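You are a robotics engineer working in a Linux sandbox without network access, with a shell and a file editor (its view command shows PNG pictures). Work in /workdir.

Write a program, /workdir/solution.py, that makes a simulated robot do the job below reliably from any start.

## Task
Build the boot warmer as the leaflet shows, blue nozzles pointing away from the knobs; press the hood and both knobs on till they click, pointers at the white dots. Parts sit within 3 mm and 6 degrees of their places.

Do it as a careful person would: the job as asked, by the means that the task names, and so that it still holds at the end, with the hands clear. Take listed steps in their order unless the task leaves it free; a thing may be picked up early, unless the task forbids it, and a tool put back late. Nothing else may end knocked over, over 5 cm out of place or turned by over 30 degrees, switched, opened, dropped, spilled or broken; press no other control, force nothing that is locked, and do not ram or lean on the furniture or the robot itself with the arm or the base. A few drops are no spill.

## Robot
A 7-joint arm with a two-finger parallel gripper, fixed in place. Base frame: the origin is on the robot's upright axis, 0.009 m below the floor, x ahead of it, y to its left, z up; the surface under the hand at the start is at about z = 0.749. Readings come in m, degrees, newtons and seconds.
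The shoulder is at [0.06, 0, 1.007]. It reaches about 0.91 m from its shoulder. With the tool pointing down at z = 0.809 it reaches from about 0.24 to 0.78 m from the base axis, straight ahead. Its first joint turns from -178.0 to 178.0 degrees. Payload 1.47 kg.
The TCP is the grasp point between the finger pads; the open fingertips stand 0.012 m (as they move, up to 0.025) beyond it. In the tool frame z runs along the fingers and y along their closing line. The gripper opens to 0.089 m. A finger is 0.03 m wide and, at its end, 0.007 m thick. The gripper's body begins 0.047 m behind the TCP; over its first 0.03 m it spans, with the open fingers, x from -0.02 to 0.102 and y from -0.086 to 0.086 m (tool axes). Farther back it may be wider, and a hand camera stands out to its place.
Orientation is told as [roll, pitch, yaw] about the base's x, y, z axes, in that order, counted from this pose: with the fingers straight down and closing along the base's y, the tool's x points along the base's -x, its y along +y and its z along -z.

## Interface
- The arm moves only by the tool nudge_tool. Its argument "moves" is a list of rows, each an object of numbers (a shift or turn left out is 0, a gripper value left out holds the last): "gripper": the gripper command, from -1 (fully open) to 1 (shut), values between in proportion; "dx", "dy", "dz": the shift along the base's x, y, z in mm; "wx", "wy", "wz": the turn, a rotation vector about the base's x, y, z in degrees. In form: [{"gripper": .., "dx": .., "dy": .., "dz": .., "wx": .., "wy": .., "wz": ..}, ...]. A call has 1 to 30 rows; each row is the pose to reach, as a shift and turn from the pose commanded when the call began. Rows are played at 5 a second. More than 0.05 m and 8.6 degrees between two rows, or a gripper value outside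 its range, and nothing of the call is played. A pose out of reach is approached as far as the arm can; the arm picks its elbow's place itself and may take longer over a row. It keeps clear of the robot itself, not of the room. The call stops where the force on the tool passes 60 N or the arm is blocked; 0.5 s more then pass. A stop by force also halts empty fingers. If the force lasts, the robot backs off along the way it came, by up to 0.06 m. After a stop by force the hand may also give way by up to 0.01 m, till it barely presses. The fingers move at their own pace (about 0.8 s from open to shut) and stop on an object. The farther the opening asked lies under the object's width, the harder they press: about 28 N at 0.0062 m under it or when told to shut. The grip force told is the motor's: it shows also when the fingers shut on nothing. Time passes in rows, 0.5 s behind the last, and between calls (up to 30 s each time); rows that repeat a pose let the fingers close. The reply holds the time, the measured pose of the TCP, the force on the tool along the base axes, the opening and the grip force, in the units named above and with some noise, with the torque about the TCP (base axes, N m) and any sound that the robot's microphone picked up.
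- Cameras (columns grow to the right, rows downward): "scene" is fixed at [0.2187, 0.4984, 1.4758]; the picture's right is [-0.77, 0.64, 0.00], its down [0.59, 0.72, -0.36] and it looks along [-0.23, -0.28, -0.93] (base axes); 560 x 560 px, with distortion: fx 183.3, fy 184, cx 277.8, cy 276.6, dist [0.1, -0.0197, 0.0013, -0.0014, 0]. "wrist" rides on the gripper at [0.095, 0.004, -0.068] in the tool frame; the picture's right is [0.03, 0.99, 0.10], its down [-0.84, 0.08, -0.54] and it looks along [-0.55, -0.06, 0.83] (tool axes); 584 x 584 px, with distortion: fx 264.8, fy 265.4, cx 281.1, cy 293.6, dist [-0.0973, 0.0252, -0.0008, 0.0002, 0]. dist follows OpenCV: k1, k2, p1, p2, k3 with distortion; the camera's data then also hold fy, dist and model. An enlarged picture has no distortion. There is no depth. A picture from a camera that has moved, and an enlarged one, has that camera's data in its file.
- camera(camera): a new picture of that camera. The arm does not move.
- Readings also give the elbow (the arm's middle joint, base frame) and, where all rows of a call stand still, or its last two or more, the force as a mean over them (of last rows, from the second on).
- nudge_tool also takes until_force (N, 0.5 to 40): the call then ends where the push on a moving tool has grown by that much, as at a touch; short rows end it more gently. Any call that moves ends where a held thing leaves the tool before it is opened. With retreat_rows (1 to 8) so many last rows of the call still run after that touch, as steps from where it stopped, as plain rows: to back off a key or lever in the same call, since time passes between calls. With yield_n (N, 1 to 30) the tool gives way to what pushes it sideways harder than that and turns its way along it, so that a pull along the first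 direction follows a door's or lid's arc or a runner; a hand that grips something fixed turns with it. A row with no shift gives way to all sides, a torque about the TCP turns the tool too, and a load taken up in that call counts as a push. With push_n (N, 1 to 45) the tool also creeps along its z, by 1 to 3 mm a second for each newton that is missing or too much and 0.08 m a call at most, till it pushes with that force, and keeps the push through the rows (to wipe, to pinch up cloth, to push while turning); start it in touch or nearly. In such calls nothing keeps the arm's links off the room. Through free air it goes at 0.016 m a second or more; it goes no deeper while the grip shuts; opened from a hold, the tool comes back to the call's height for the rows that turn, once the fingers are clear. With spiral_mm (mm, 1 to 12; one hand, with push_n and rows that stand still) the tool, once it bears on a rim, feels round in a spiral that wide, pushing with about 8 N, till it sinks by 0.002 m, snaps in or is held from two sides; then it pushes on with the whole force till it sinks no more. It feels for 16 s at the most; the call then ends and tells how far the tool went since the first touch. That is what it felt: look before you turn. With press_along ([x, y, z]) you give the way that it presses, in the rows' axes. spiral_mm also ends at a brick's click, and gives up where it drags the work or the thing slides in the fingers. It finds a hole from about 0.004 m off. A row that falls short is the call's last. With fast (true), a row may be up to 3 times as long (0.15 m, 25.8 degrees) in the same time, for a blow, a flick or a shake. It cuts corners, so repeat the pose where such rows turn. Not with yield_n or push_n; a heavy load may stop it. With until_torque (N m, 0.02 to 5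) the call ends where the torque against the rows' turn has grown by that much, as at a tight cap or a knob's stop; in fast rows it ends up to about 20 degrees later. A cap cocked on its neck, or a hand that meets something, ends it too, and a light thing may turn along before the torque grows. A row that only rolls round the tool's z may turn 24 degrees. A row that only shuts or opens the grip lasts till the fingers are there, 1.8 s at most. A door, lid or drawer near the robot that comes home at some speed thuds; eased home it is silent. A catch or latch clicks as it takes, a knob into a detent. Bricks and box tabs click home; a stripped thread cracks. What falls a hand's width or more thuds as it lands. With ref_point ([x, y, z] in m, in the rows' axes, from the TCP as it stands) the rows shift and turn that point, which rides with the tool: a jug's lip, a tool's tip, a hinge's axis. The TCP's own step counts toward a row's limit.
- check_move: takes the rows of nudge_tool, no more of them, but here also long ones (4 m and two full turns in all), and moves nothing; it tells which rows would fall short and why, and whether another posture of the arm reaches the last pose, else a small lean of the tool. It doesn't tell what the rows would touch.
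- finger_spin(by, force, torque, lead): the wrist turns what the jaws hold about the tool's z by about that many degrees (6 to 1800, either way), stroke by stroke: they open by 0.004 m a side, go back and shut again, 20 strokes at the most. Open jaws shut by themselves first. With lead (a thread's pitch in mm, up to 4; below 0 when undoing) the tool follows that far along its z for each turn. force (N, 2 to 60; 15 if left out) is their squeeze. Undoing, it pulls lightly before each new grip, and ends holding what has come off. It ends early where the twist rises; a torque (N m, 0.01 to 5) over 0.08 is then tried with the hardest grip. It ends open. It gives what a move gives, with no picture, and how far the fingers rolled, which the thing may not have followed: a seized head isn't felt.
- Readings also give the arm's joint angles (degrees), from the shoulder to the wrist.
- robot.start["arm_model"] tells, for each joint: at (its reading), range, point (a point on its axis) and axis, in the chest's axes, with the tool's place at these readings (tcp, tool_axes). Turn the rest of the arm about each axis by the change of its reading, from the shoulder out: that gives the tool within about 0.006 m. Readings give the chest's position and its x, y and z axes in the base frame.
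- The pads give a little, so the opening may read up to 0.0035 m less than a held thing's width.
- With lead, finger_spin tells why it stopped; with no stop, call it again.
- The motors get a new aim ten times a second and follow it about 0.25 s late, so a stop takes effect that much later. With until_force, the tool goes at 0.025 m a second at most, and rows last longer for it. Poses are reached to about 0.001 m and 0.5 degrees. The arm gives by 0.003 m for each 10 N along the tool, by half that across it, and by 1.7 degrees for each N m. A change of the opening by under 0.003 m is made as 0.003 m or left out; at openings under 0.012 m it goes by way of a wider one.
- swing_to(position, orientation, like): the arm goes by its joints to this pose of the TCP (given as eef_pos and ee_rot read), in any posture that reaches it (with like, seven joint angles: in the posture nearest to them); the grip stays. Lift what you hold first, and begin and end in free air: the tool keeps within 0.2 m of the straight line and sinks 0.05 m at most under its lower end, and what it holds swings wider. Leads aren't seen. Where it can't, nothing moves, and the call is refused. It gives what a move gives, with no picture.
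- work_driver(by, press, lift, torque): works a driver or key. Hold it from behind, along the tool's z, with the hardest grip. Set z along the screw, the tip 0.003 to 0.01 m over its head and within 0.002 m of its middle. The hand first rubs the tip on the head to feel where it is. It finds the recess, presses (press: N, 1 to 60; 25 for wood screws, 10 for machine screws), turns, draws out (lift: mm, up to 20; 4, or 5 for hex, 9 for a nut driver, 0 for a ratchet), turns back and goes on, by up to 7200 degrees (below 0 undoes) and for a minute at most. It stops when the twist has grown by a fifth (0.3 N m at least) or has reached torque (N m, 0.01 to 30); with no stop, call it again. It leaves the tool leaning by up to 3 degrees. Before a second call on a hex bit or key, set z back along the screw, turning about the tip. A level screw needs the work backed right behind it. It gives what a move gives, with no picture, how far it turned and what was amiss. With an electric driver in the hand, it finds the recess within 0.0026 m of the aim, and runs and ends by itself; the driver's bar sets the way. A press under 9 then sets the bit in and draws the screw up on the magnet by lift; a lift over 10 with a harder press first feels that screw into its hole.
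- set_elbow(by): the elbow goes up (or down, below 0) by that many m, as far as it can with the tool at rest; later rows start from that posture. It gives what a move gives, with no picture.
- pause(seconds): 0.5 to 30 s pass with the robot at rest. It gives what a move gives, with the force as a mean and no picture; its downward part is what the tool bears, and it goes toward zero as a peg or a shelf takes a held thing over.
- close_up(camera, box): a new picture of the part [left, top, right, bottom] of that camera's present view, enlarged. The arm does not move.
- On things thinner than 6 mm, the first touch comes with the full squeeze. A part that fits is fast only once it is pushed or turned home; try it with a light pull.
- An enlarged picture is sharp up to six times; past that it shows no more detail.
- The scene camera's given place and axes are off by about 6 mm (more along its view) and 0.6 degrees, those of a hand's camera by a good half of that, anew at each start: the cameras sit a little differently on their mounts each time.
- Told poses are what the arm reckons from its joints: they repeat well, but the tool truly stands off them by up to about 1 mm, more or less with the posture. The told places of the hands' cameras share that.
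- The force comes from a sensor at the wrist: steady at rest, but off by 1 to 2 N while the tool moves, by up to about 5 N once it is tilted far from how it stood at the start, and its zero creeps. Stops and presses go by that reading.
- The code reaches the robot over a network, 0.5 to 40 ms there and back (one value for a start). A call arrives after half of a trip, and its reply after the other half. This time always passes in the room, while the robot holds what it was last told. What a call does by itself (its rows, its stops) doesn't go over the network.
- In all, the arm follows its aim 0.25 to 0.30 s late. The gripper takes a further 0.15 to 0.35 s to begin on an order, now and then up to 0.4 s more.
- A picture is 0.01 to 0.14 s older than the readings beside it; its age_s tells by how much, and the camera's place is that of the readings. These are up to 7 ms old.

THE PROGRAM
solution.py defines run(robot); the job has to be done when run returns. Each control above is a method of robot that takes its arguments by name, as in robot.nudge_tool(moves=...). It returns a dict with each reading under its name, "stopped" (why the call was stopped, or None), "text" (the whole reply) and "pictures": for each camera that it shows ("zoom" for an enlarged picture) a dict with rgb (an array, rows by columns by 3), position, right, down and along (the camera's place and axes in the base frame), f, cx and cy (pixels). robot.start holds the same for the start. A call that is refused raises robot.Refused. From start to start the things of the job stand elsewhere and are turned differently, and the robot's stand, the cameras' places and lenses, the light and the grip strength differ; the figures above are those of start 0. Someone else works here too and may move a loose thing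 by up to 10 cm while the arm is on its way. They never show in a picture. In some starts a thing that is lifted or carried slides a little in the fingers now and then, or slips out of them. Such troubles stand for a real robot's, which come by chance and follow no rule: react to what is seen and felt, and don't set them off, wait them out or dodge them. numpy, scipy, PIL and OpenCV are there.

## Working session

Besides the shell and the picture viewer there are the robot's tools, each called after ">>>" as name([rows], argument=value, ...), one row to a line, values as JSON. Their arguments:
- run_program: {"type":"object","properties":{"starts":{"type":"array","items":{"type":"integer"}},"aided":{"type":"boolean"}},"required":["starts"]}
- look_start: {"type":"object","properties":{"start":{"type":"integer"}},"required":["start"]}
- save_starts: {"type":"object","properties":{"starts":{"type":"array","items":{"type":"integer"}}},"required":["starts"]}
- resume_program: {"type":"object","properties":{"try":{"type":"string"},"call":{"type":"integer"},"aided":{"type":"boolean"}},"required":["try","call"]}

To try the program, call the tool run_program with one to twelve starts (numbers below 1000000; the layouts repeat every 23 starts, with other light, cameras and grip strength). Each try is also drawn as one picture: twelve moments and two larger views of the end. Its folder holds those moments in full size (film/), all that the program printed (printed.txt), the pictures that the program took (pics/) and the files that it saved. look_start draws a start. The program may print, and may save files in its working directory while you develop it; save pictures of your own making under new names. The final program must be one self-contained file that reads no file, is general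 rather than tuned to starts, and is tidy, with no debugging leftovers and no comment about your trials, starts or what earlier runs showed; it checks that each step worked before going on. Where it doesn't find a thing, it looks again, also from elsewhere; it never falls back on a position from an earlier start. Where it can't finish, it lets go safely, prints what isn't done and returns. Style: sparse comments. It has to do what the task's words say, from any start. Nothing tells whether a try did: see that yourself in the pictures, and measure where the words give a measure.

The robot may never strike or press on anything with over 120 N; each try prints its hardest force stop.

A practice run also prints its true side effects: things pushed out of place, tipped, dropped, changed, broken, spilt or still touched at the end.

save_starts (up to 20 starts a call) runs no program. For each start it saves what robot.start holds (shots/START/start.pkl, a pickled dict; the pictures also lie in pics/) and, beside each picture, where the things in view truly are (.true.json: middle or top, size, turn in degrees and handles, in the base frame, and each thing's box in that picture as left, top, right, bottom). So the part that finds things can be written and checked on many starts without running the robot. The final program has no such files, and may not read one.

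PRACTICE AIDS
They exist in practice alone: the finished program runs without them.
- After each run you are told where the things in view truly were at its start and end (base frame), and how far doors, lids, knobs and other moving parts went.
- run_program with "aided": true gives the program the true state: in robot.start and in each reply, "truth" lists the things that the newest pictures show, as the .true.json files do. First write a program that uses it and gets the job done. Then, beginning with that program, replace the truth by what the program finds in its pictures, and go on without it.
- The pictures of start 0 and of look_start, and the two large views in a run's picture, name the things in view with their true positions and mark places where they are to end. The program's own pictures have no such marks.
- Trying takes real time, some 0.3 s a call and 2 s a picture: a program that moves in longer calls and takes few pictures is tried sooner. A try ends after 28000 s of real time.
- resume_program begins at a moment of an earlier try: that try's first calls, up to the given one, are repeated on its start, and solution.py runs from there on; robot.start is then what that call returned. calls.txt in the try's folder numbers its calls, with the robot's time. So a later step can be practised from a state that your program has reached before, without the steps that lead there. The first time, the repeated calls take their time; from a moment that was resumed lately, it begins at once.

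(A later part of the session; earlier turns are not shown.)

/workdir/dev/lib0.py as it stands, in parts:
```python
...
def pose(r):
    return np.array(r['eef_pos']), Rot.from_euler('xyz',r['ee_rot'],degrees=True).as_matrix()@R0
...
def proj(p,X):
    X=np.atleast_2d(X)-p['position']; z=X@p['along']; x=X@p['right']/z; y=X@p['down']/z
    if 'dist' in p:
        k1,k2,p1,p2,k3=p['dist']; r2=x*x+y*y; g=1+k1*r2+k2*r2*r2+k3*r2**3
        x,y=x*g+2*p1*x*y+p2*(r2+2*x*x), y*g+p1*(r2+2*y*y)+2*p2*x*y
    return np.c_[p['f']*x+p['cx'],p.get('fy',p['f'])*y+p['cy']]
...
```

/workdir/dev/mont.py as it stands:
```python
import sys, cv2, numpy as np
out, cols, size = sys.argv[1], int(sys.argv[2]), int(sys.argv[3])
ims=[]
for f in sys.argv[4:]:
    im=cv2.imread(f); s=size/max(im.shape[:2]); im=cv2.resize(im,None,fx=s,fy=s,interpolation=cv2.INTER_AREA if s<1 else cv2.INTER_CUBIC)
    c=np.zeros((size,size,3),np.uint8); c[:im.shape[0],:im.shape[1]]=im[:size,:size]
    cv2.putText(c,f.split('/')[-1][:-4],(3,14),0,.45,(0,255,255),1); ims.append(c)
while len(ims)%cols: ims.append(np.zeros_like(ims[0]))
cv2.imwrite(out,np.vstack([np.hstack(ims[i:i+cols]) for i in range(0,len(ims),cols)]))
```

```bash
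cd /workdir; cut -c1-200 runs/006_start5/printed.txt | sed 's/None.*0.0888//' | head -21; python3 dev/mont.py v/a.png 6 320 $(ls runs/006_start5/pics/*.png | tail -n 23); python3 dev/mont.py v/b.png 3 584 $(ls runs/006_start5/pics/*zoom.png | tail -n 26 | head -3)
```

```text
swing 2.4 None [ 0.3  0.5 -0.5] [15, 10, 0, 100, 0, 90, -170] [4.3, 28.9, 13.3, 78.2, -4.3, 88.5, -171.6]
go t 3.1 err [0.2 0.4 0. ] [ 0.  -0.1  0.1]  [4.4, 28.8, 13.2, 78.3, -4.3, 88.4, -171.6] []
go t 3.9 err [0.4 0.3 0. ] [ 0.  -0.1  0.1]  [4.4, 28.8, 13.2, 78.3, -4.3, 88.4, -171.6] []
go t 6.3 err [-0.   0.4 -0.3] [0.  0.  0.1]  [9.5, 9.4, 7.0, 106.7, -1.3, 64.0, -103.2] []
go t 7.1 err [-0.   0.5 -0.2] [ 0.1 -0.   0.1]  [9.4, 9.4, 7.0, 106.6, -1.2, 64.0, -103.2] []
go t 9.4 err [-0.   0.5  0.2] [ 0.1 -0.1 -0.1]  [12.9, 11.4, 2.6, 103.9, -0.5, 64.7, -44.2] []
go t 10.1 err [-0.  -0.2 -0.1] [ 0.1 -0.  -0. ]  [12.8, 11.4, 2.6, 104.0, -0.5, 64.6, -44.4] []
go t 12.4 err [ 0.1  0.2 -0.3] [ 0.3  0.  -0.2]  [9.3, -14.2, 6.2, 144.0, -2.6, 25.2, 8.9] []
go t 13.1 err [ 0.2  0.3 -0.2] [ 0.2  0.1 -0. ]  [9.3, -14.1, 6.1, 143.9, -2.6, 25.4, 8.7] []
go t 14.8 err [0.  0.  0.8] [-0.   0.1  0. ]  [9.5, 25.9, 5.3, 82.6, -1.4, 81.7, 5.7] []
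go t 15.6 err [ 0.  -0.2 -0.2] [-0.   0.1  0. ]  [9.5, 25.9, 5.2, 82.8, -1.4, 81.5, 5.7] []
go t 18.0 err [-0.7  0.3  0.4] [ 0.1 -0.  -0. ]  [15.4, 9.4, -2.5, 106.4, 0.6, 64.1, 72.7] []
go t 18.8 err [-0.4  0.   0.4] [0.1 0.1 0.1]  [15.4, 9.5, -2.5, 106.4, 0.6, 64.2, 72.6] []
go t 21.1 err [-0.1 -0.5  0.2] [ 0.1  0.1 -0.1]  [19.1, 7.4, -5.7, 109.0, 0.9, 63.6, 133.2] []
go t 21.8 err [-0.3 -0.5  0. ] [0.1 0.  0.1]  [19.1, 7.4, -5.7, 109.1, 0.9, 63.6, 133.0] []
go t 25.1 err [-0.3 -0.2  0.4] [ 0.  -0.2  0.1]  [22.0, 0.5, 2.5, 102.7, -0.1, 76.6, 44.5] []
go t 28.2 err [-0.2 -0.3  0.3] [ 0.2 -0.   0.2]  [20.8, 0.5, 3.6, 102.6, 0.1, 76.7, -55.9] []
go t 31.6 err [-0.2  0.3  0.2] [ 0.1  0.2 -0.2]  [14.5, 19.8, 11.6, 81.2, -15.3, 56.8, -152.4] []
[]
go t 33.3 err [-11.2 -62.8 -14.4] [ 0.3  0.1 21. ]  [34.6, 55.3, -0.7, 17.7, -20.3, 93.0, -125.2] []
go t 36.2 err [-13.   31.6 -13.8] [  0.2  -0.4 -11.1]  [-38.7, 74.0, 117.0, 76.5, -81.6, 94.0, -175.3] []
```

View /workdir/v/a.png

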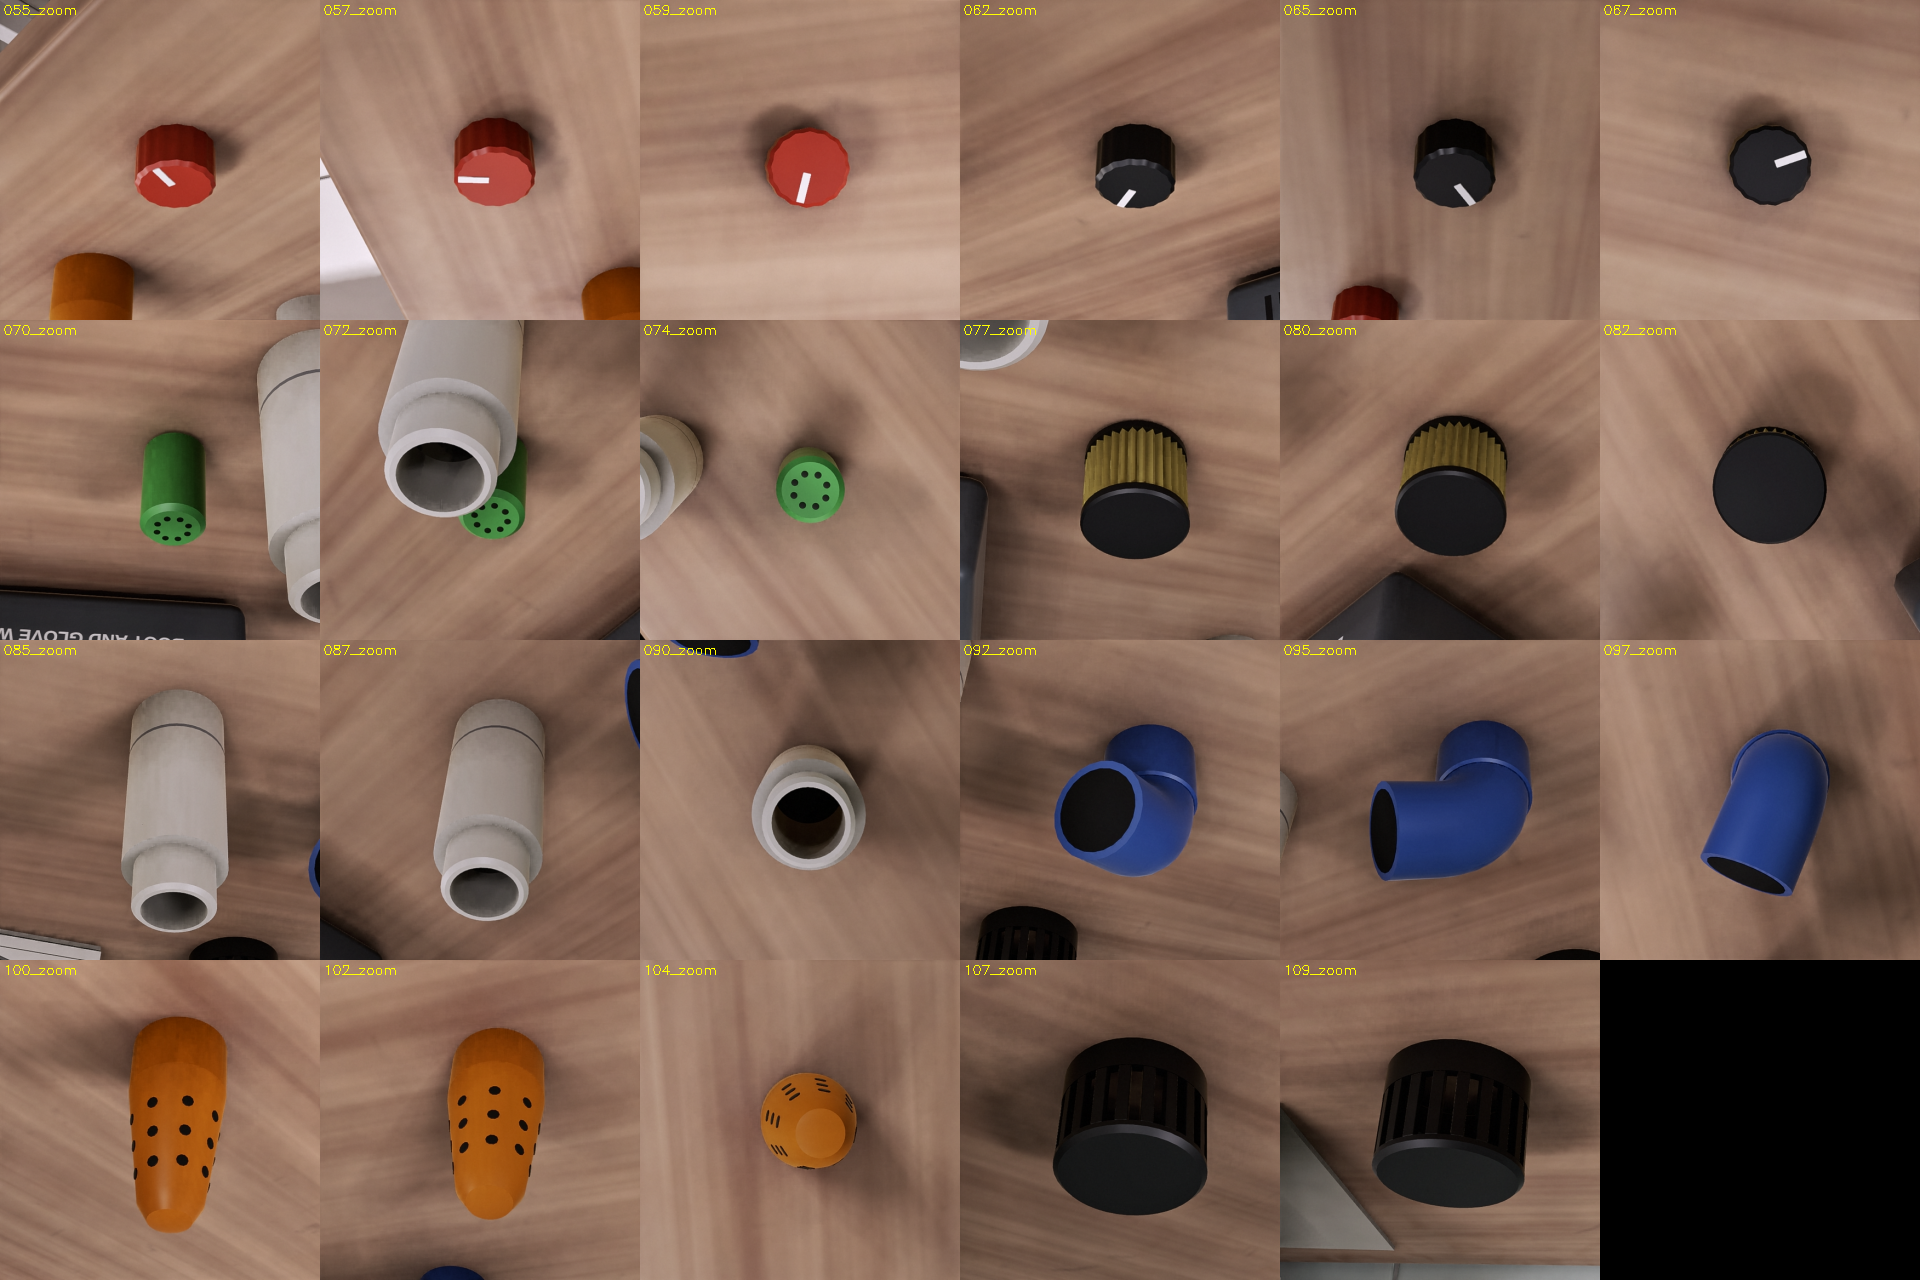

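View /workdir/v/b.png

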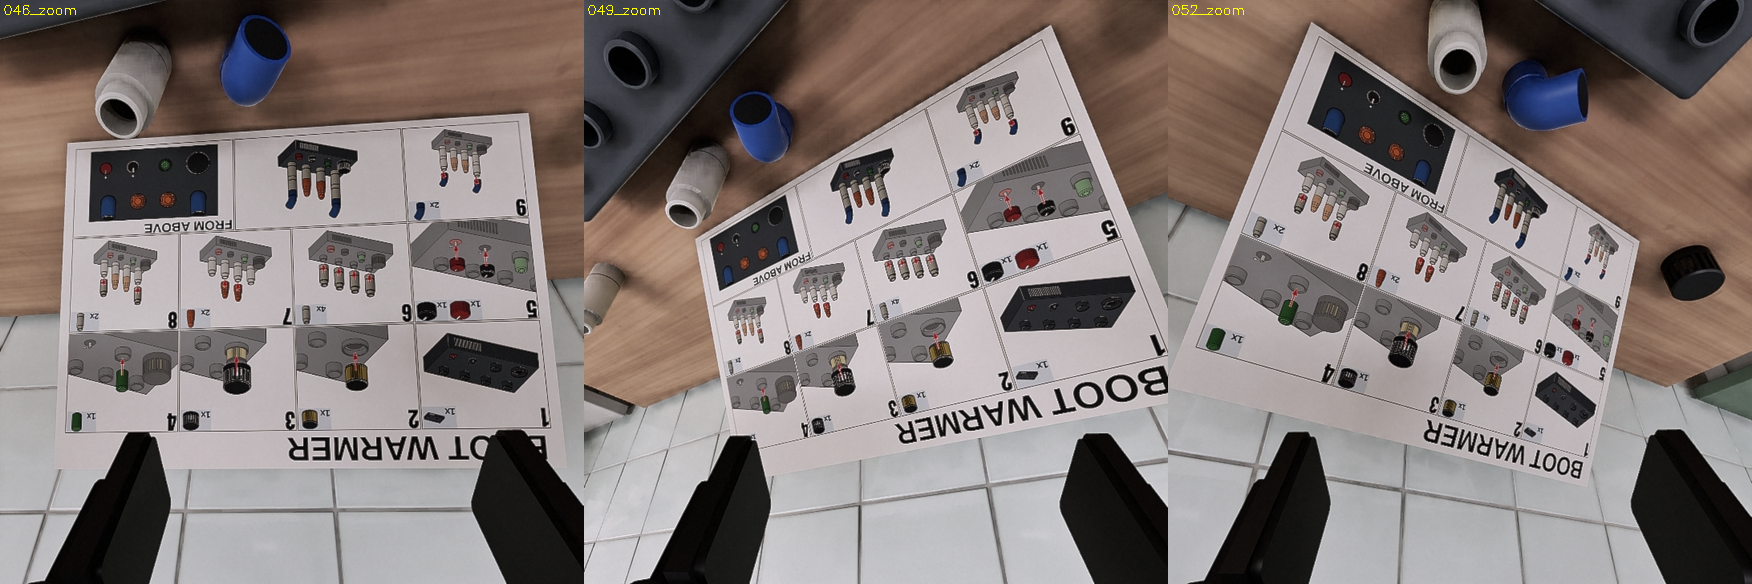

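```bash
cd /workdir; cat > dev/ba.py <<'E'
# offline: hand-eye from SIFT matches, orthophotos of the base
import sys; sys.path.insert(0,'dev')
from lib0 import *
from scipy.optimize import least_squares
s,l=pickle.load(open('runs/006_start5/log.pkl','rb'))
V=[r['pictures']['zoom'] for t,c,r in l if t=='base' and 'zoom' in r['pictures']]
b=s['truth'][0]; c=np.array(b['centre']); yaw=np.radians(b['yaw']); ex=np.array([np.cos(yaw),np.sin(yaw),0]); ey=np.array([-ex[1],ex[0],0]); sc=b['size'][0]/.3
def fix(p,d):
    R=np.c_[p['right'],p['down'],p['along']]; R=Rot.from_matrix(R).as_matrix(); M=R@Rot.from_rotvec(d[3:]).as_matrix()
    return dict(p,position=p['position']+R@d[:3],right=M[:,0],down=M[:,1],along=M[:,2])
def ortho(p,z,c=c,res=.00025):
    x,y=np.meshgrid(np.arange(-.16,.16,res),-np.arange(-.095,.095,res))
    X=np.r_[c[:2],z]+(x.reshape(-1,1)*ex+y.reshape(-1,1)*ey)*sc
    u=proj(p,X).astype(np.float32).reshape(*x.shape,2)
    return cv2.remap(p['rgb'],u,None,cv2.INTER_CUBIC)
if __name__=='__main__':
    ims=[]
    for k in (0,6):
        a,bb=ortho(V[k],.749+.058*sc),ortho(V[k+1],.749+.058*sc); a[:,:640]=bb[:,:640]
        a=(255*(a/255.)**.6).astype(np.uint8)
        for x in range(-150,151,10):
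            for y in range(-90,91,10): cv2.circle(a,(640+x*4,380-y*4),2 if x%50==0 and y%50==0 else 1,(0,255,0),-1)
        ims.append(a)
    cv2.imwrite('v/a.png',np.vstack(ims)[...,::-1])
E
python3 dev/ba.py
```

```text
(no output)
```

View /workdir/v/a.png

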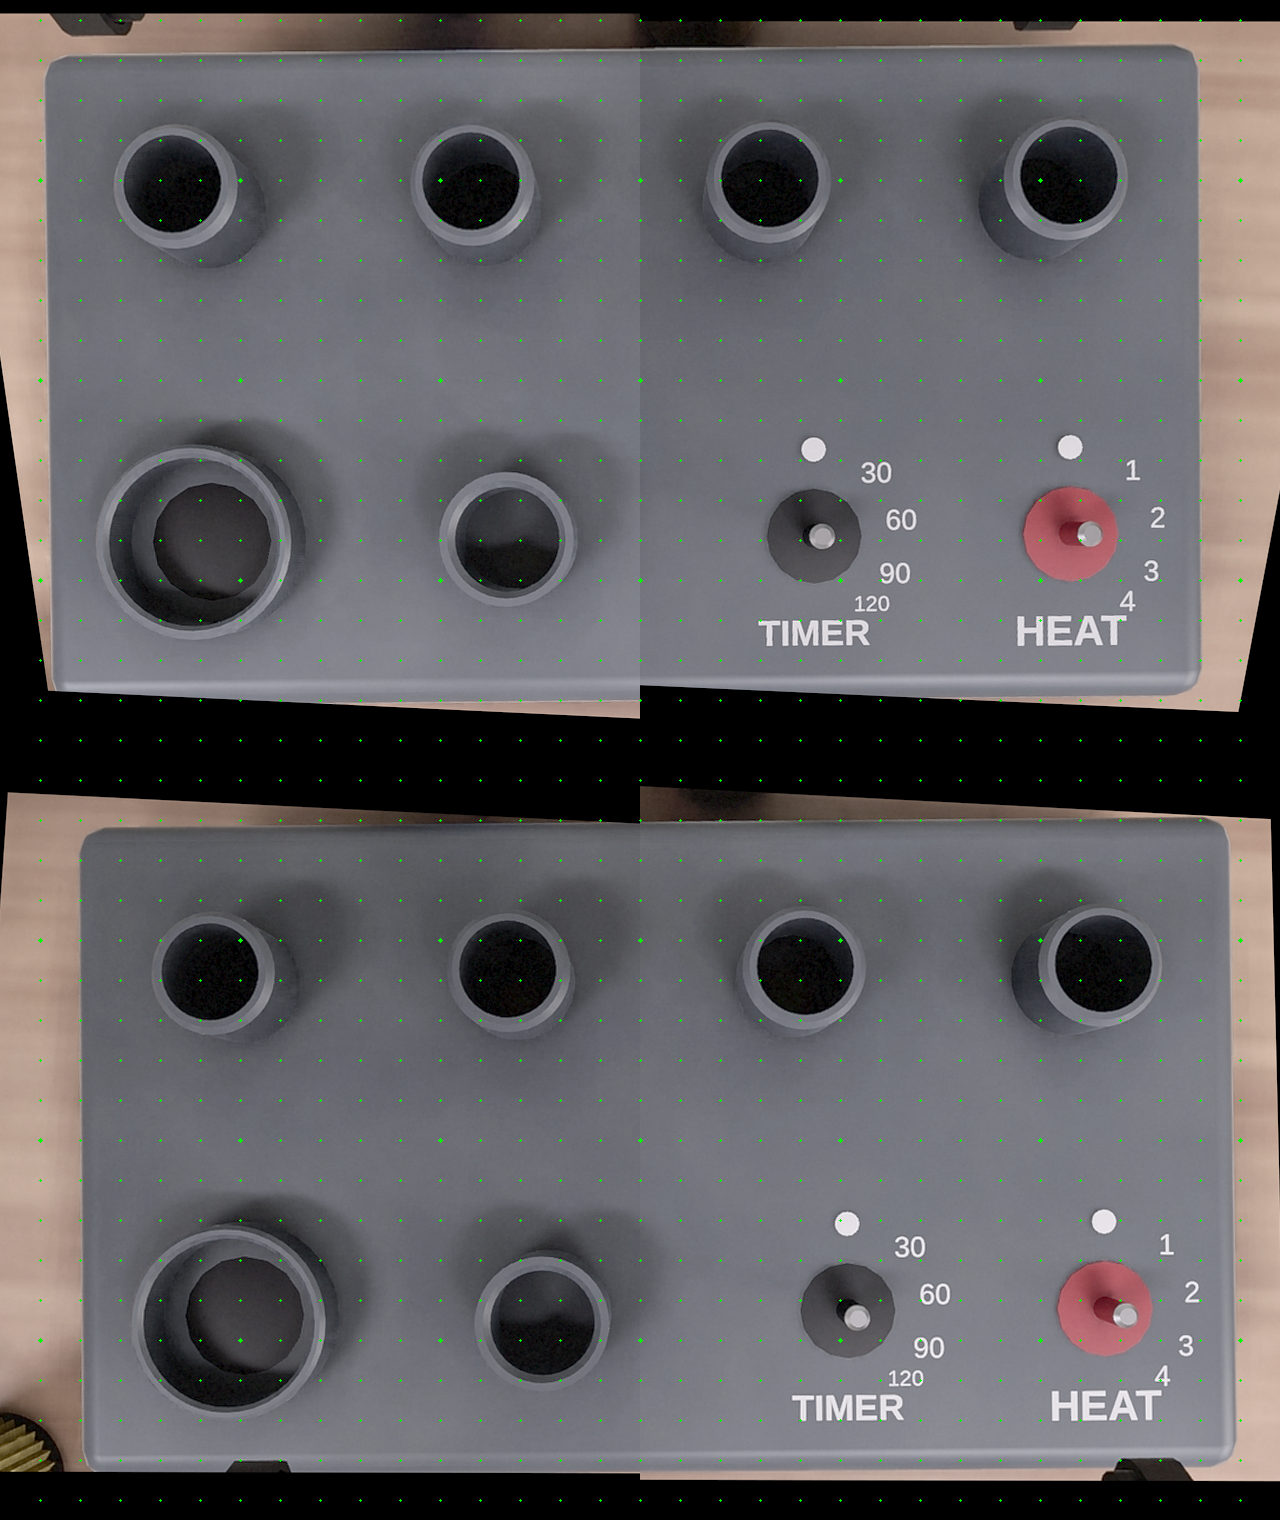

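```bash
cd /workdir; cat > dev/ba2.py <<'E'
import sys; sys.path.insert(0,'dev')
from ba import *
from scipy.ndimage import map_coordinates
np.set_printoptions(precision=2,suppress=True,linewidth=160)
def ray(p,u): 
    v=p['along']+(u[0]-p['cx'])/p['f']*p['right']+(u[1]-p['cy'])/p['f']*p['down']; return v/np.linalg.norm(v)
obs=[]
for k in range(0,14,2):
    p=V[k]; g=p['rgb'].min(2); n,lab,st,ce=cv2.connectedComponentsWithStats((g>130).astype(np.uint8))
    for j,x in enumerate((.047,.112)):
        u=proj(p,np.r_[c[:2],.749+.056]+(x*ex-.019*ey)*sc)[0]
        ok=[i for i in range(1,n) if 150<st[i,4]<600 and st[i,4]>.68*st[i,2]*st[i,3]]
        i=min(ok,key=lambda i:np.linalg.norm(ce[i]-u)); obs.append((k,j,ce[i]))
def res(x): return np.r_[np.concatenate([proj(fix(V[k],x[:6]),x[6+3*j:9+3*j])[0]-u for k,j,u in obs]),x[:3]/.004,x[3:6]/.006]
x=least_squares(res,np.r_[np.zeros(6),c,c]).x; print(x[:3]*1000,np.degrees(x[3:6]),x[6:]*1000,res(x).std())
d=x[:6]
rings={'dot1':(47,-19,58,3),'dot2':(112,-19,58,3),'red':(112,-41,58,12),'blk':(47,-41,58,12),
 's1':(-108,45,74,12),'s2':(-36,45,74,12),'s3':(36,45,74,12),'s4':(108,45,74,12),'fdisc':(-106,-42,58,15),'cin':(-29,-42,68,12.7),'cout':(-29,-42,70,16.5),'fin':(-106,-42,67,20.7),'sh1':(47,-41,69,3),'sh2':(112,-41,69,3)}
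O=np.r_[c[:2],.749]; B=np.c_[ex,ey,[0,0,1]]*sc/1000
print(np.linalg.solve(B,x[6:9]-O),np.linalg.solve(B,x[9:]-O))
th=np.linspace(0,2*np.pi,48,endpoint=False); C=np.c_[np.cos(th),np.sin(th),0*th]
def pts(q,dr=0): return O+(q[:3]+(q[3]+dr)*C)@B.T
IM=[cv2.GaussianBlur(np.sqrt(p['rgb'].astype(np.float32)),(0,0),.7) for p in V]
def find(im,u,n,w):
    t=np.arange(-w,w+.1,.25); P=(u[:,None]+t[None,:,None]*n[:,None]).astype(np.float32)
    a=cv2.remap(im,P+.5*n[:,None].astype(np.float32),None,cv2.INTER_CUBIC)-cv2.remap(im,P-.5*n[:,None].astype(np.float32),None,cv2.INTER_CUBIC)
    g=np.linalg.norm(a,axis=2); i=g.argmax(1); ok=(i>0)&(i<len(t)-1)&(g.max(1)>.4)&(u>15).all(1)&(u<570).all(1)
    return u+t[i,None]*n,ok
Q=np.array(list(rings.values()),float)
Q[:,:3]+=np.linalg.solve(B,x[6:9]-O)-Q[0,:3]
for w in (10,7,5,3,2.5,2.5):
    M=[]
    for k,p in enumerate(V):
        pp=fix(p,d)
        for j,q in enumerate(Q):
            u=proj(pp,pts(q)); t=np.roll(u,-1,0)-np.roll(u,1,0); n=t[:,::-1]*[1,-1]; n/=np.linalg.norm(n,axis=1)[:,None]
            e,ok=find(IM[k],u,n,w)
            if ok.sum()>10: M.append((k,j,e,n,ok))
    def res(x):
        P=[fix(p,x[:6]/1000) for p in V]; Q=x[6:].reshape(-1,4)
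        return np.concatenate([((proj(P[k],pts(Q[j]))-e)*n).sum(1)[ok] for k,j,e,n,ok in M])
    x=least_squares(res,np.r_[d*1000,Q.ravel()],loss='cauchy',f_scale=w/3,max_nfev=15).x; d=x[:6]/1000; Q=x[6:].reshape(-1,4); print(w,np.median(abs(res(x))),x[:3],np.degrees(d[3:]))
a=np.arctan2(*(Q[7]-Q[4])[1::-1]); Rr=np.array([[np.cos(a),-np.sin(a)],[np.sin(a),np.cos(a)]]); print('yaw',np.degrees(a))
for n,q in zip(rings,Q): print(n,np.r_[q[:2]@Rr,q[2:]])
P=[fix(p,d) for p in V]
for k in range(14):
    A_=np.vstack([n[ok] for kk,j,e,n,ok in M if kk==k]); r=np.concatenate([((proj(P[k],pts(Q[j]))-e)*n).sum(1)[ok] for kk,j,e,n,ok in M if kk==k]); print(k,np.linalg.lstsq(A_,r,rcond=None)[0],end='; ')
pickle.dump(d,open('dev/d5.pkl','wb'))
E
python3 dev/ba2.py
```

```text
[-4.13 -0.44  0.14] [ 0.35 -0.05  0.15] [549.25  78.61 806.96 559.97  13.48 807.05] 0.4483533663722072
[ 47.8  -19.19  56.64] [112.31 -18.81  56.73]
10 0.6015824593860299 [ -5.25   0.56 -15.83] [ 0.34 -0.12  0.4 ]
7 0.40807417773784477 [ -5.06   0.75 -13.23] [ 0.43 -0.11  0.35]
5 0.32401697399068874 [ -5.61   1.33 -22.28] [ 0.42 -0.15  0.42]
3 0.2754013854499596 [ -5.68   1.36 -23.82] [ 0.41 -0.17  0.48]
2.5 0.2578900278068627 [ -5.72   1.37 -24.4 ] [ 0.4  -0.17  0.5 ]
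2.5 0.25911941395958193 [ -5.73   1.37 -24.48] [ 0.4  -0.17  0.5 ]
yaw -0.04690881791267516
dot1 [ 52.55 -21.44  56.52   3.34]
dot2 [123.63 -21.43  56.67   3.33]
red [123.73 -45.52  56.57  12.99]
blk [ 52.53 -45.49  56.31  13.03]
s1 [-115.04   46.41   75.34   12.43]
s2 [-38.34  46.38  75.56  12.42]
s3 [38.27 46.42 75.8  12.4 ]
s4 [114.8   46.41  75.9   12.41]
fdisc [-115.    -45.62   55.53   16.24]
cin [-30.65 -45.57  70.37  13.66]
cout [-30.63 -44.32  71.85  16.47]
fin [-115.    -45.61   66.21   22.47]
sh1 [ 52.58 -45.5   67.59   3.35]
sh2 [123.63 -45.47  67.82   3.3 ]
0 [-0.64  0.24]; 1 [-0.09  0.03]; 2 [ 0.07 -0.2 ]; 3 [-0.15 -0.16]; 4 [-0.35 -0.17]; 5 [-0.14 -0.11]; 6 [0.14 0.05]; 7 [0.05 0.  ]; 8 [0.54 0.23]; 9 [0.57 0.27]; 10 [-0.05 -0.13]; 11 [-0.48  0.13]; 12 [0.62 0.45]; 13 [ 0.33 -0.02]; 
```

```bash
cd /workdir
sed -i 's/return np.concatenate(\[((proj(P\[k\],pts(Q\[j\]))-e)\*n).sum(1)\[ok\] for k,j,e,n,ok in M\])/return np.concatenate([((proj(P[k],pts(Q[j]))-e)*n).sum(1)[ok] for k,j,e,n,ok in M]+[np.full(300,np.linalg.norm(Q[7,:3]-Q[4,:3])-210)])/' dev/ba2.py
sed -i "s/'s1':(-108,45,74,12),'s2':(-36,45,74,12),'s3':(36,45,74,12),'s4':(108,45,74,12)/'s1':(-106,43,75,11.4),'s2':(-36,43,75,11.4),'s3':(34,43,75,11.4),'s4':(104,43,75,11.4)/" dev/ba2.py; python3 dev/ba2.py | tail -17
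cat > dev/side.py <<'E'
# offline: resample a view on the vertical plane through an axis, facing the camera
import sys; sys.path.insert(0,'dev')
from ba import *
d=pickle.load(open('dev/d5.pkl','rb'))
L=[fix(r['pictures']['zoom'],d) for t,c,r in l if t=='leaf' and 'zoom' in r['pictures']]
def ray(p,u): 
    v=p['along']+(u[0]-p['cx'])/p['f']*p['right']+(u[1]-p['cy'])/p['f']*p['down']; return v/np.linalg.norm(v)
def tri(obs):
    A=0;b=0
    for p,u in obs:
        v=ray(p,u); M=np.eye(3)-np.outer(v,v); A=A+M; b=b+M@p['position']
    return np.linalg.solve(A,b)
BR=tri([(L[0],(67,143)),(L[1],(696-584,239)),(L[2],(1311-1168,23))])
BL=tri([(L[0],(528,113)),(L[1],(1052-584,26)),(L[2],(1639-1168,241))])
TR=tri([(L[0],(54,469)),(L[2],(1175-1168,375))]); TL=tri([(L[0],(566,467)),(L[2],(1588-1168,486))])
print(BR,BL,TR,TL,np.linalg.norm(BR-BL),np.linalg.norm(TR-BR),np.linalg.norm(TL-BL),np.degrees(np.arcsin((TR-BR)[2]/np.linalg.norm(TR-BR))))
x,y=np.meshgrid(np.linspace(0,1,840),np.linspace(1,0,594)); X=BL+x.reshape(-1,1)*(BR-BL)+y.reshape(-1,1)*(TL-BL)
cv2.imwrite('v/leaf.png',cv2.remap(L[0]['rgb'],proj(L[0],X).astype(np.float32).reshape(594,840,2),None,cv2.INTER_CUBIC)[...,::-1])
E
python3 dev/side.py
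```

```text
2.5 0.2558365970507321 [-4.04 -0.24 -1.61] [ 0.4  -0.13  0.42]
yaw 0.04173334650834085
dot1 [ 48.01 -19.58  56.6    3.05]
dot2 [112.96 -19.58  56.75   3.04]
red [113.07 -41.59  56.62  11.88]
blk [ 48.01 -41.55  56.4   11.91]
s1 [-105.11   42.42   73.82   11.35]
s2 [-35.04  42.4   74.    11.35]
s3 [34.95 42.43 74.24 11.34]
s4 [104.89  42.42  74.32  11.34]
fdisc [-105.09  -41.66   55.71   14.84]
cin [-28.01 -41.63  69.25  12.48]
cout [-28.   -40.49  70.62  15.04]
fin [-105.09  -41.66   65.46   20.54]
sh1 [ 48.05 -41.58  66.68   3.05]
sh2 [112.96 -41.55  66.93   3.02]
0 [-0.56  0.17]; 1 [-0.04 -0.09]; 2 [ 0.02 -0.16]; 3 [-0.19 -0.05]; 4 [-0.41 -0.26]; 5 [-0.17 -0.15]; 6 [0.26 0.07]; 7 [0.11 0.08]; 8 [0.44 0.24]; 9 [0.44 0.18]; 10 [-0.12 -0.16]; 11 [-0.54  0.02]; 12 [0.72 0.63]; 13 [0.34 0.11]; [0.75811431 0.03826071 0.75432749] [0.73714035 0.44554052 0.7542632 ] [0.89016701 0.0499285  1.00622146] [0.87617707 0.44654214 1.00840142] 0.40781951559372426 0.2846482434230519 0.2896868065496204 62.24299234102961
```

View /workdir/v/leaf.png

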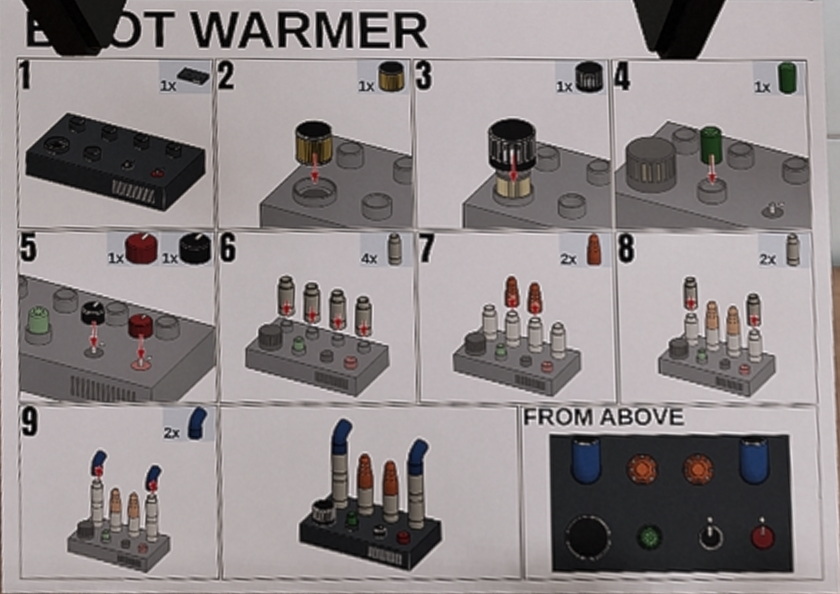

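```bash
cd /workdir; mkdir -p src; cat > src/a_geom.py <<'E'
"""Assembles the boot warmer.

The kit's parts are found by fitting their outlines to the pictures. Each one is picked with a
grip planned for reach and clearance, measured in the hand, seated by feel and checked by eye.
"""
import itertools

import cv2
import numpy as np
from scipy.ndimage import maximum_filter
from scipy.spatial.transform import Rotation

MM = 1e-3
UP = np.array([0.0, 0.0, 1.0])
DOWN_AXES = np.diag([-1.0, 1.0, -1.0])


# ---------------------------------------------------------------- geometry

def frame(origin=(0, 0, 0), axes=None):
    pose = np.eye(4)
    pose[:3, 3] = origin
    if axes is not None:
        pose[:3, :3] = axes
    return pose


def rotation(x=0.0, y=0.0, z=0.0):
    return cv2.Rodrigues(np.radians([x, y, z], dtype=float))[0]


def turn_between(start, end):
    return Rotation.from_matrix(end[:3, :3] @ start[:3, :3].T).as_rotvec(degrees=True)


def upright(origin, yaw=0.0):
    return frame(origin, rotation(z=yaw))


def offset(six):
    """Pose from a shift in mm and a turn in degrees."""
    return frame(np.asarray(six[:3]) * MM, rotation(*six[3:6]))


def shifted(pose, by):
    return frame(pose[:3, 3] + by, pose[:3, :3])


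def apply(pose, points):
    return np.asarray(points) @ pose[:3, :3].T + pose[:3, 3]


def unit(vectors):
    return vectors / (np.linalg.norm(vectors, axis=-1, keepdims=True) + 1e-12)


def wrap(angle):
    return (angle + 180.0) % 360.0 - 180.0


def heading(vector):
    return np.degrees(np.arctan2(vector[..., 1], vector[..., 0]))


def angle_between(a, b):
    return np.degrees(np.arccos(np.clip(unit(a) @ unit(b), -1, 1)))


def distance(a, b):
    return np.linalg.norm(a[:3, 3] - b[:3, 3])


def spaced(start, end, step):
    length = np.linalg.norm(np.subtract(end, start))
    return np.linspace(start, end, int(np.ceil(length / step)) + 1)


def grid(*axes):
    return np.stack(np.meshgrid(*axes, indexing='ij'), -1).reshape(-1, len(axes)).astype(float)


def spokes(count):
    angles = np.arange(count) * 2 * np.pi / count
    return np.c_[np.cos(angles), np.sin(angles), np.zeros(count)]


E
cat > src/b_kit.py <<'E'
# ---------------------------------------------------------------- the kit (mm, before scaling)

def lathe(*profile):
    """Slices (centre, axis, radius, slope) of a body with this (radius, height) profile."""
    slices = []
    for (r0, z0), (r1, z1) in zip(profile, profile[1:]):
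        if z1 > z0:
            slope = (r1 - r0) / (z1 - z0)
            slices += [(0, 0, z, 0, 0, 1, r, slope) for r, z in spaced((r0, z0), (r1, z1), 2.0)]
    return slices


def elbow(radius, foot, knee, bend, angle, mouth):
    """Slices of a tube that rises, bends towards +y and runs on straight."""
    slices = lathe((radius, foot), (radius, knee))
    for a in np.radians(np.linspace(0, angle, 20)[1:]):
        centre = np.array([0, bend * (1 - np.cos(a)), knee + bend * np.sin(a)])
        axis = np.array([0, np.sin(a), np.cos(a)])
        slices.append((*centre, *axis, radius, 0))
    return slices + [(*(centre + axis * t), *axis, radius, 0) for t in np.linspace(0, mouth, 9)[1:]]


def circle(radius, z, x=0.0, y=0.0, axis=UP):
    across = spokes(int(np.clip(radius * 3, 16, 60))) @ np.array([(1, 0, 0), np.cross(axis, (1, 0, 0)), axis])
    return np.c_[across * radius + (x, y, z), np.cross(axis, across)]


def line(start, end, step):
    points = spaced(start, end, step)
    return np.c_[points, np.tile(unit(points[-1] - points[0]), (len(points), 1))]


class Shape:
    """A body of round slices and boxes, with the edges that show on it."""

    def __init__(self, slices, edges, boxes=()):
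        slices = np.array(slices, float).reshape(-1, 8)
        self.centres, self.axes = slices[:, :3], slices[:, 3:6]
        self.radii, self.slopes = slices[:, 6], slices[:, 7]
        self.sides = np.cross(self.axes, (1, 0, 0))
        self.edges = np.vstack(edges)
        self.boxes = np.array(boxes, float).reshape(-1, 2, 3)

    def hides(self, points, eye, margin=-0.12):
        rays = eye - points
        level = (self.centres * self.axes).sum(1) - points @ self.axes.T
        t = level / (rays @ self.axes.T + 1e-9)
        miss = np.linalg.norm(points[:, None] + t[..., None] * rays[:, None] - self.centres, axis=2)
        hidden = ((t > 1e-3) & (t < 1) & (miss < self.radii + margin)).any(1)
        return hidden | boxes_hide(self.boxes, points, eye, margin)

    def outline(self, eye):
        """Points and tangents of the edges that can be seen from eye."""
        to_eye = eye - self.centres
        a, b = to_eye[:, 0], (to_eye * self.sides).sum(1)
        cosine = (self.radii + self.slopes * (to_eye * self.axes).sum(1)) / (np.hypot(a, b) + 1e-9)
        found = [self.edges]
        for sign in (1, -1):
            phi = np.arctan2(b, a) + sign * np.arccos(np.clip(cosine, -1, 1))
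            out = np.cos(phi)[:, None] * (1, 0, 0) + np.sin(phi)[:, None] * self.sides
            contour = np.c_[self.centres + out * self.radii[:, None], self.axes + out * self.slopes[:, None]]
            found.append(contour[abs(cosine) < 0.95])
        found = np.vstack(found)
        found = found[~self.hides(found[:, :3], eye)]
        return found[:, :3], found[:, 3:]


def boxes_hide(boxes, points, eye, margin):
    rays = (eye - points)[:, None] + 1e-12
    a = (boxes[:, 0] - margin - points[:, None]) / rays
    b = (boxes[:, 1] + margin - points[:, None]) / rays
    enter, leave = np.minimum(a, b).max(2), np.maximum(a, b).min(2)
    return ((enter < leave) & (leave > 1e-3) & (enter < 1)).any(1)


E
cat > dev/fitshape.py <<'E'
import sys,pickle
exec(open('src/a_geom.py').read()); exec(open('src/b_kit.py').read().split('# shapes')[0])
sys.path.insert(0,'dev'); from ba import fix,proj,s,l,sc
from scipy.optimize import least_squares
from scipy.spatial import cKDTree
np.set_printoptions(precision=2,suppress=True,linewidth=160)
d=pickle.load(open('dev/d5.pkl','rb'))
def rnd(prof,extra=(),skip=()): return Shape(lathe(*prof),[circle(*p) for i,p in enumerate(prof) if i not in skip]+[circle(*e) for e in extra])
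def boot(q):
    t=elbow(q[1],q[0],q[0]+abs(q[2]),*q[3:6]); e=t[-1]
    return Shape(lathe((19,0),(19,q[0]))+t,[circle(19,0),circle(19,q[0]),circle(q[1],e[2],0,e[1],np.array(e[3:6])),circle(q[6],e[2],0,e[1],np.array(e[3:6]))])
M={15:(lambda q:rnd([(q[0],0),(q[0],q[1]),(q[2],q[3])]),[14.7,16.5,13.5,18]),
14:(lambda q:rnd([(q[0],0),(q[0],q[1]),(q[2],q[3])]),[14.7,16.5,13.5,18]),
12:(lambda q:rnd([(q[0],0),(q[0],q[1]),(q[2],q[3])]),[12,36,10,38]),
11:(lambda q:rnd([(q[0],0),(q[0],3),(q[4],3),(q[4],q[5]),(q[0],q[5]),(q[0],q[1]),(q[2],q[3])],skip=(1,2,3)),[20,35.2,19.2,36,19,33]),
2:(lambda q:rnd([(q[0],0),(q[0],q[1]),(q[2],q[1]),(q[2],q[3]),(q[4],q[5])],[(q[6],q[5])],skip=(2,)),[19,75,14.5,91.5,13,93,11.4]),
8:(boot,[27,17,5,25,70,18,14.5]),
9:(lambda q:rnd([(q[0],0),(q[0],q[1]),(q[2],q[3]),(q[4],q[5])],skip=(1,2)),[19,26,12.5,72,8,81]),
13:(lambda q:rnd([(q[0],0),(q[0],q[1]),(q[2],q[3])]),[28,40,26,42])}
tiles=[]
for i,(mk,q) in M.items():
    T=s['truth'][i]; V=[fix(r['pictures']['zoom'],d) for t,c,r in l if t==T['name']]
    IM=[cv2.GaussianBlur(np.sqrt(p['rgb'].astype(np.float32)),(0,0),.8) for p in V]
    n=len(q)
    def model(x):
        sh=mk(x[:n]); out=[]
        for k,p in enumerate(V):
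            P=upright(np.r_[T['centre'][:2],.749]+(x[n:n+3]+x[n+4+3*k:n+7+3*k])*MM,T['yaw']+(x[n+3] if i==8 else 0))@np.diag([sc*MM]*3+[1])
            a,t=sh.outline(apply(np.linalg.inv(P),p['position'])); u=proj(p,apply(P,a)); v=unit(proj(p,apply(P,a+t*.1))-u)
            out.append((u,v[:,::-1]*[1,-1]))
        return out
    x=np.r_[q,np.zeros(4+3*len(V))]; x0=x.copy()
    for w in ((30,30,20,20,15) if i==8 else ())+(12,8,5,3,2.5,2.5):
        E=[]
        for im,(u,nn) in zip(IM,model(x)):
            t=np.arange(-w,w+.1,.25); P=(u[:,None]+t[None,:,None]*nn[:,None]).astype(np.float32); h=.5*nn[:,None].astype(np.float32)
            g=np.linalg.norm(cv2.remap(im,P+h,None,cv2.INTER_CUBIC)-cv2.remap(im,P-h,None,cv2.INTER_CUBIC),axis=2); j=g.argmax(1); ok=(j>0)&(j<len(t)-1)&(g.max(1)>.35)
            E.append((u+t[j,None]*nn)[ok])
        def res(x):
            R=[]
            for e,(u,nn) in zip(E,model(x)):
                j=cKDTree(u).query(e,2)[1]; r=((u[j]-e[:,None])*nn[j]).sum(2); R.append(abs(r).min(1))
            return np.concatenate(R+[x[n+4:]/.3,(x-x0)[:n+4]/3])
        x=x0+least_squares(lambda y:res(x0+y-100),x-x0+100,loss='cauchy',f_scale=w/3,diff_step=1e-5,max_nfev=12).x-100
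    print(T['name'],x[:n],x[n:n+4],np.median(abs(res(x))).round(2),abs(x[n+4:]).max().round(2))
    for p,(u,nn) in list(zip(V,model(x)))[1:2]:
        im=cv2.resize((255*(p['rgb']/255.)**.7).astype(np.uint8),None,fx=2,fy=2)
        for a in u: cv2.circle(im,tuple(np.round(a*2+.5).astype(int)),2,(0,255,255),-1)
        c=(u.min(0)+u.max(0)); h=int(np.ptp(u,axis=0).max()*1.1)
        tiles.append(cv2.resize(cv2.getRectSubPix(im,(2*h,2*h),tuple(c)),(420,420),interpolation=cv2.INTER_AREA))
cv2.imwrite('v/a.png',np.vstack([np.hstack(tiles[:4]),np.hstack(tiles[4:])])[...,::-1])
E
time python3 dev/fitshape.py
```

```text
heat knob [14.8  16.36 13.29 17.94] [ 0.81 -0.3  -0.22  0.  ] 0.37 0.56
timer knob [14.72 16.34 13.23 17.83] [0.72 0.13 0.31 0.  ] 0.36 0.48
scent cartridge [11.89 35.87  9.93 37.94] [ 0.93  0.46 -0.02  0.  ] 0.24 2.76
air filter [19.9  33.89 18.92 35.02 19.45 30.97] [0.43 1.   1.75 0.  ] 0.22 0.98
air pipe [19.04 74.98 14.62 91.53 13.08 93.05 11.38] [0.09 0.4  0.24 0.  ] 0.23 0.46
boot nozzle [29.13 17.46 -0.   22.21 60.52 35.25 11.95] [ 8.76  8.75  4.33 -0.88] 0.5 10.71
glove nozzle [18.85 23.76 12.15 73.11  7.95 80.91] [-0.14  0.52  0.65  0.  ] 0.26 1.98
filter hood [27.85 40.04 25.96 42.16] [ 1.29 -0.11 -0.04  0.  ] 0.22 0.15
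real	0m23.665s
user	0m33.698s
sys	0m0.149s
```

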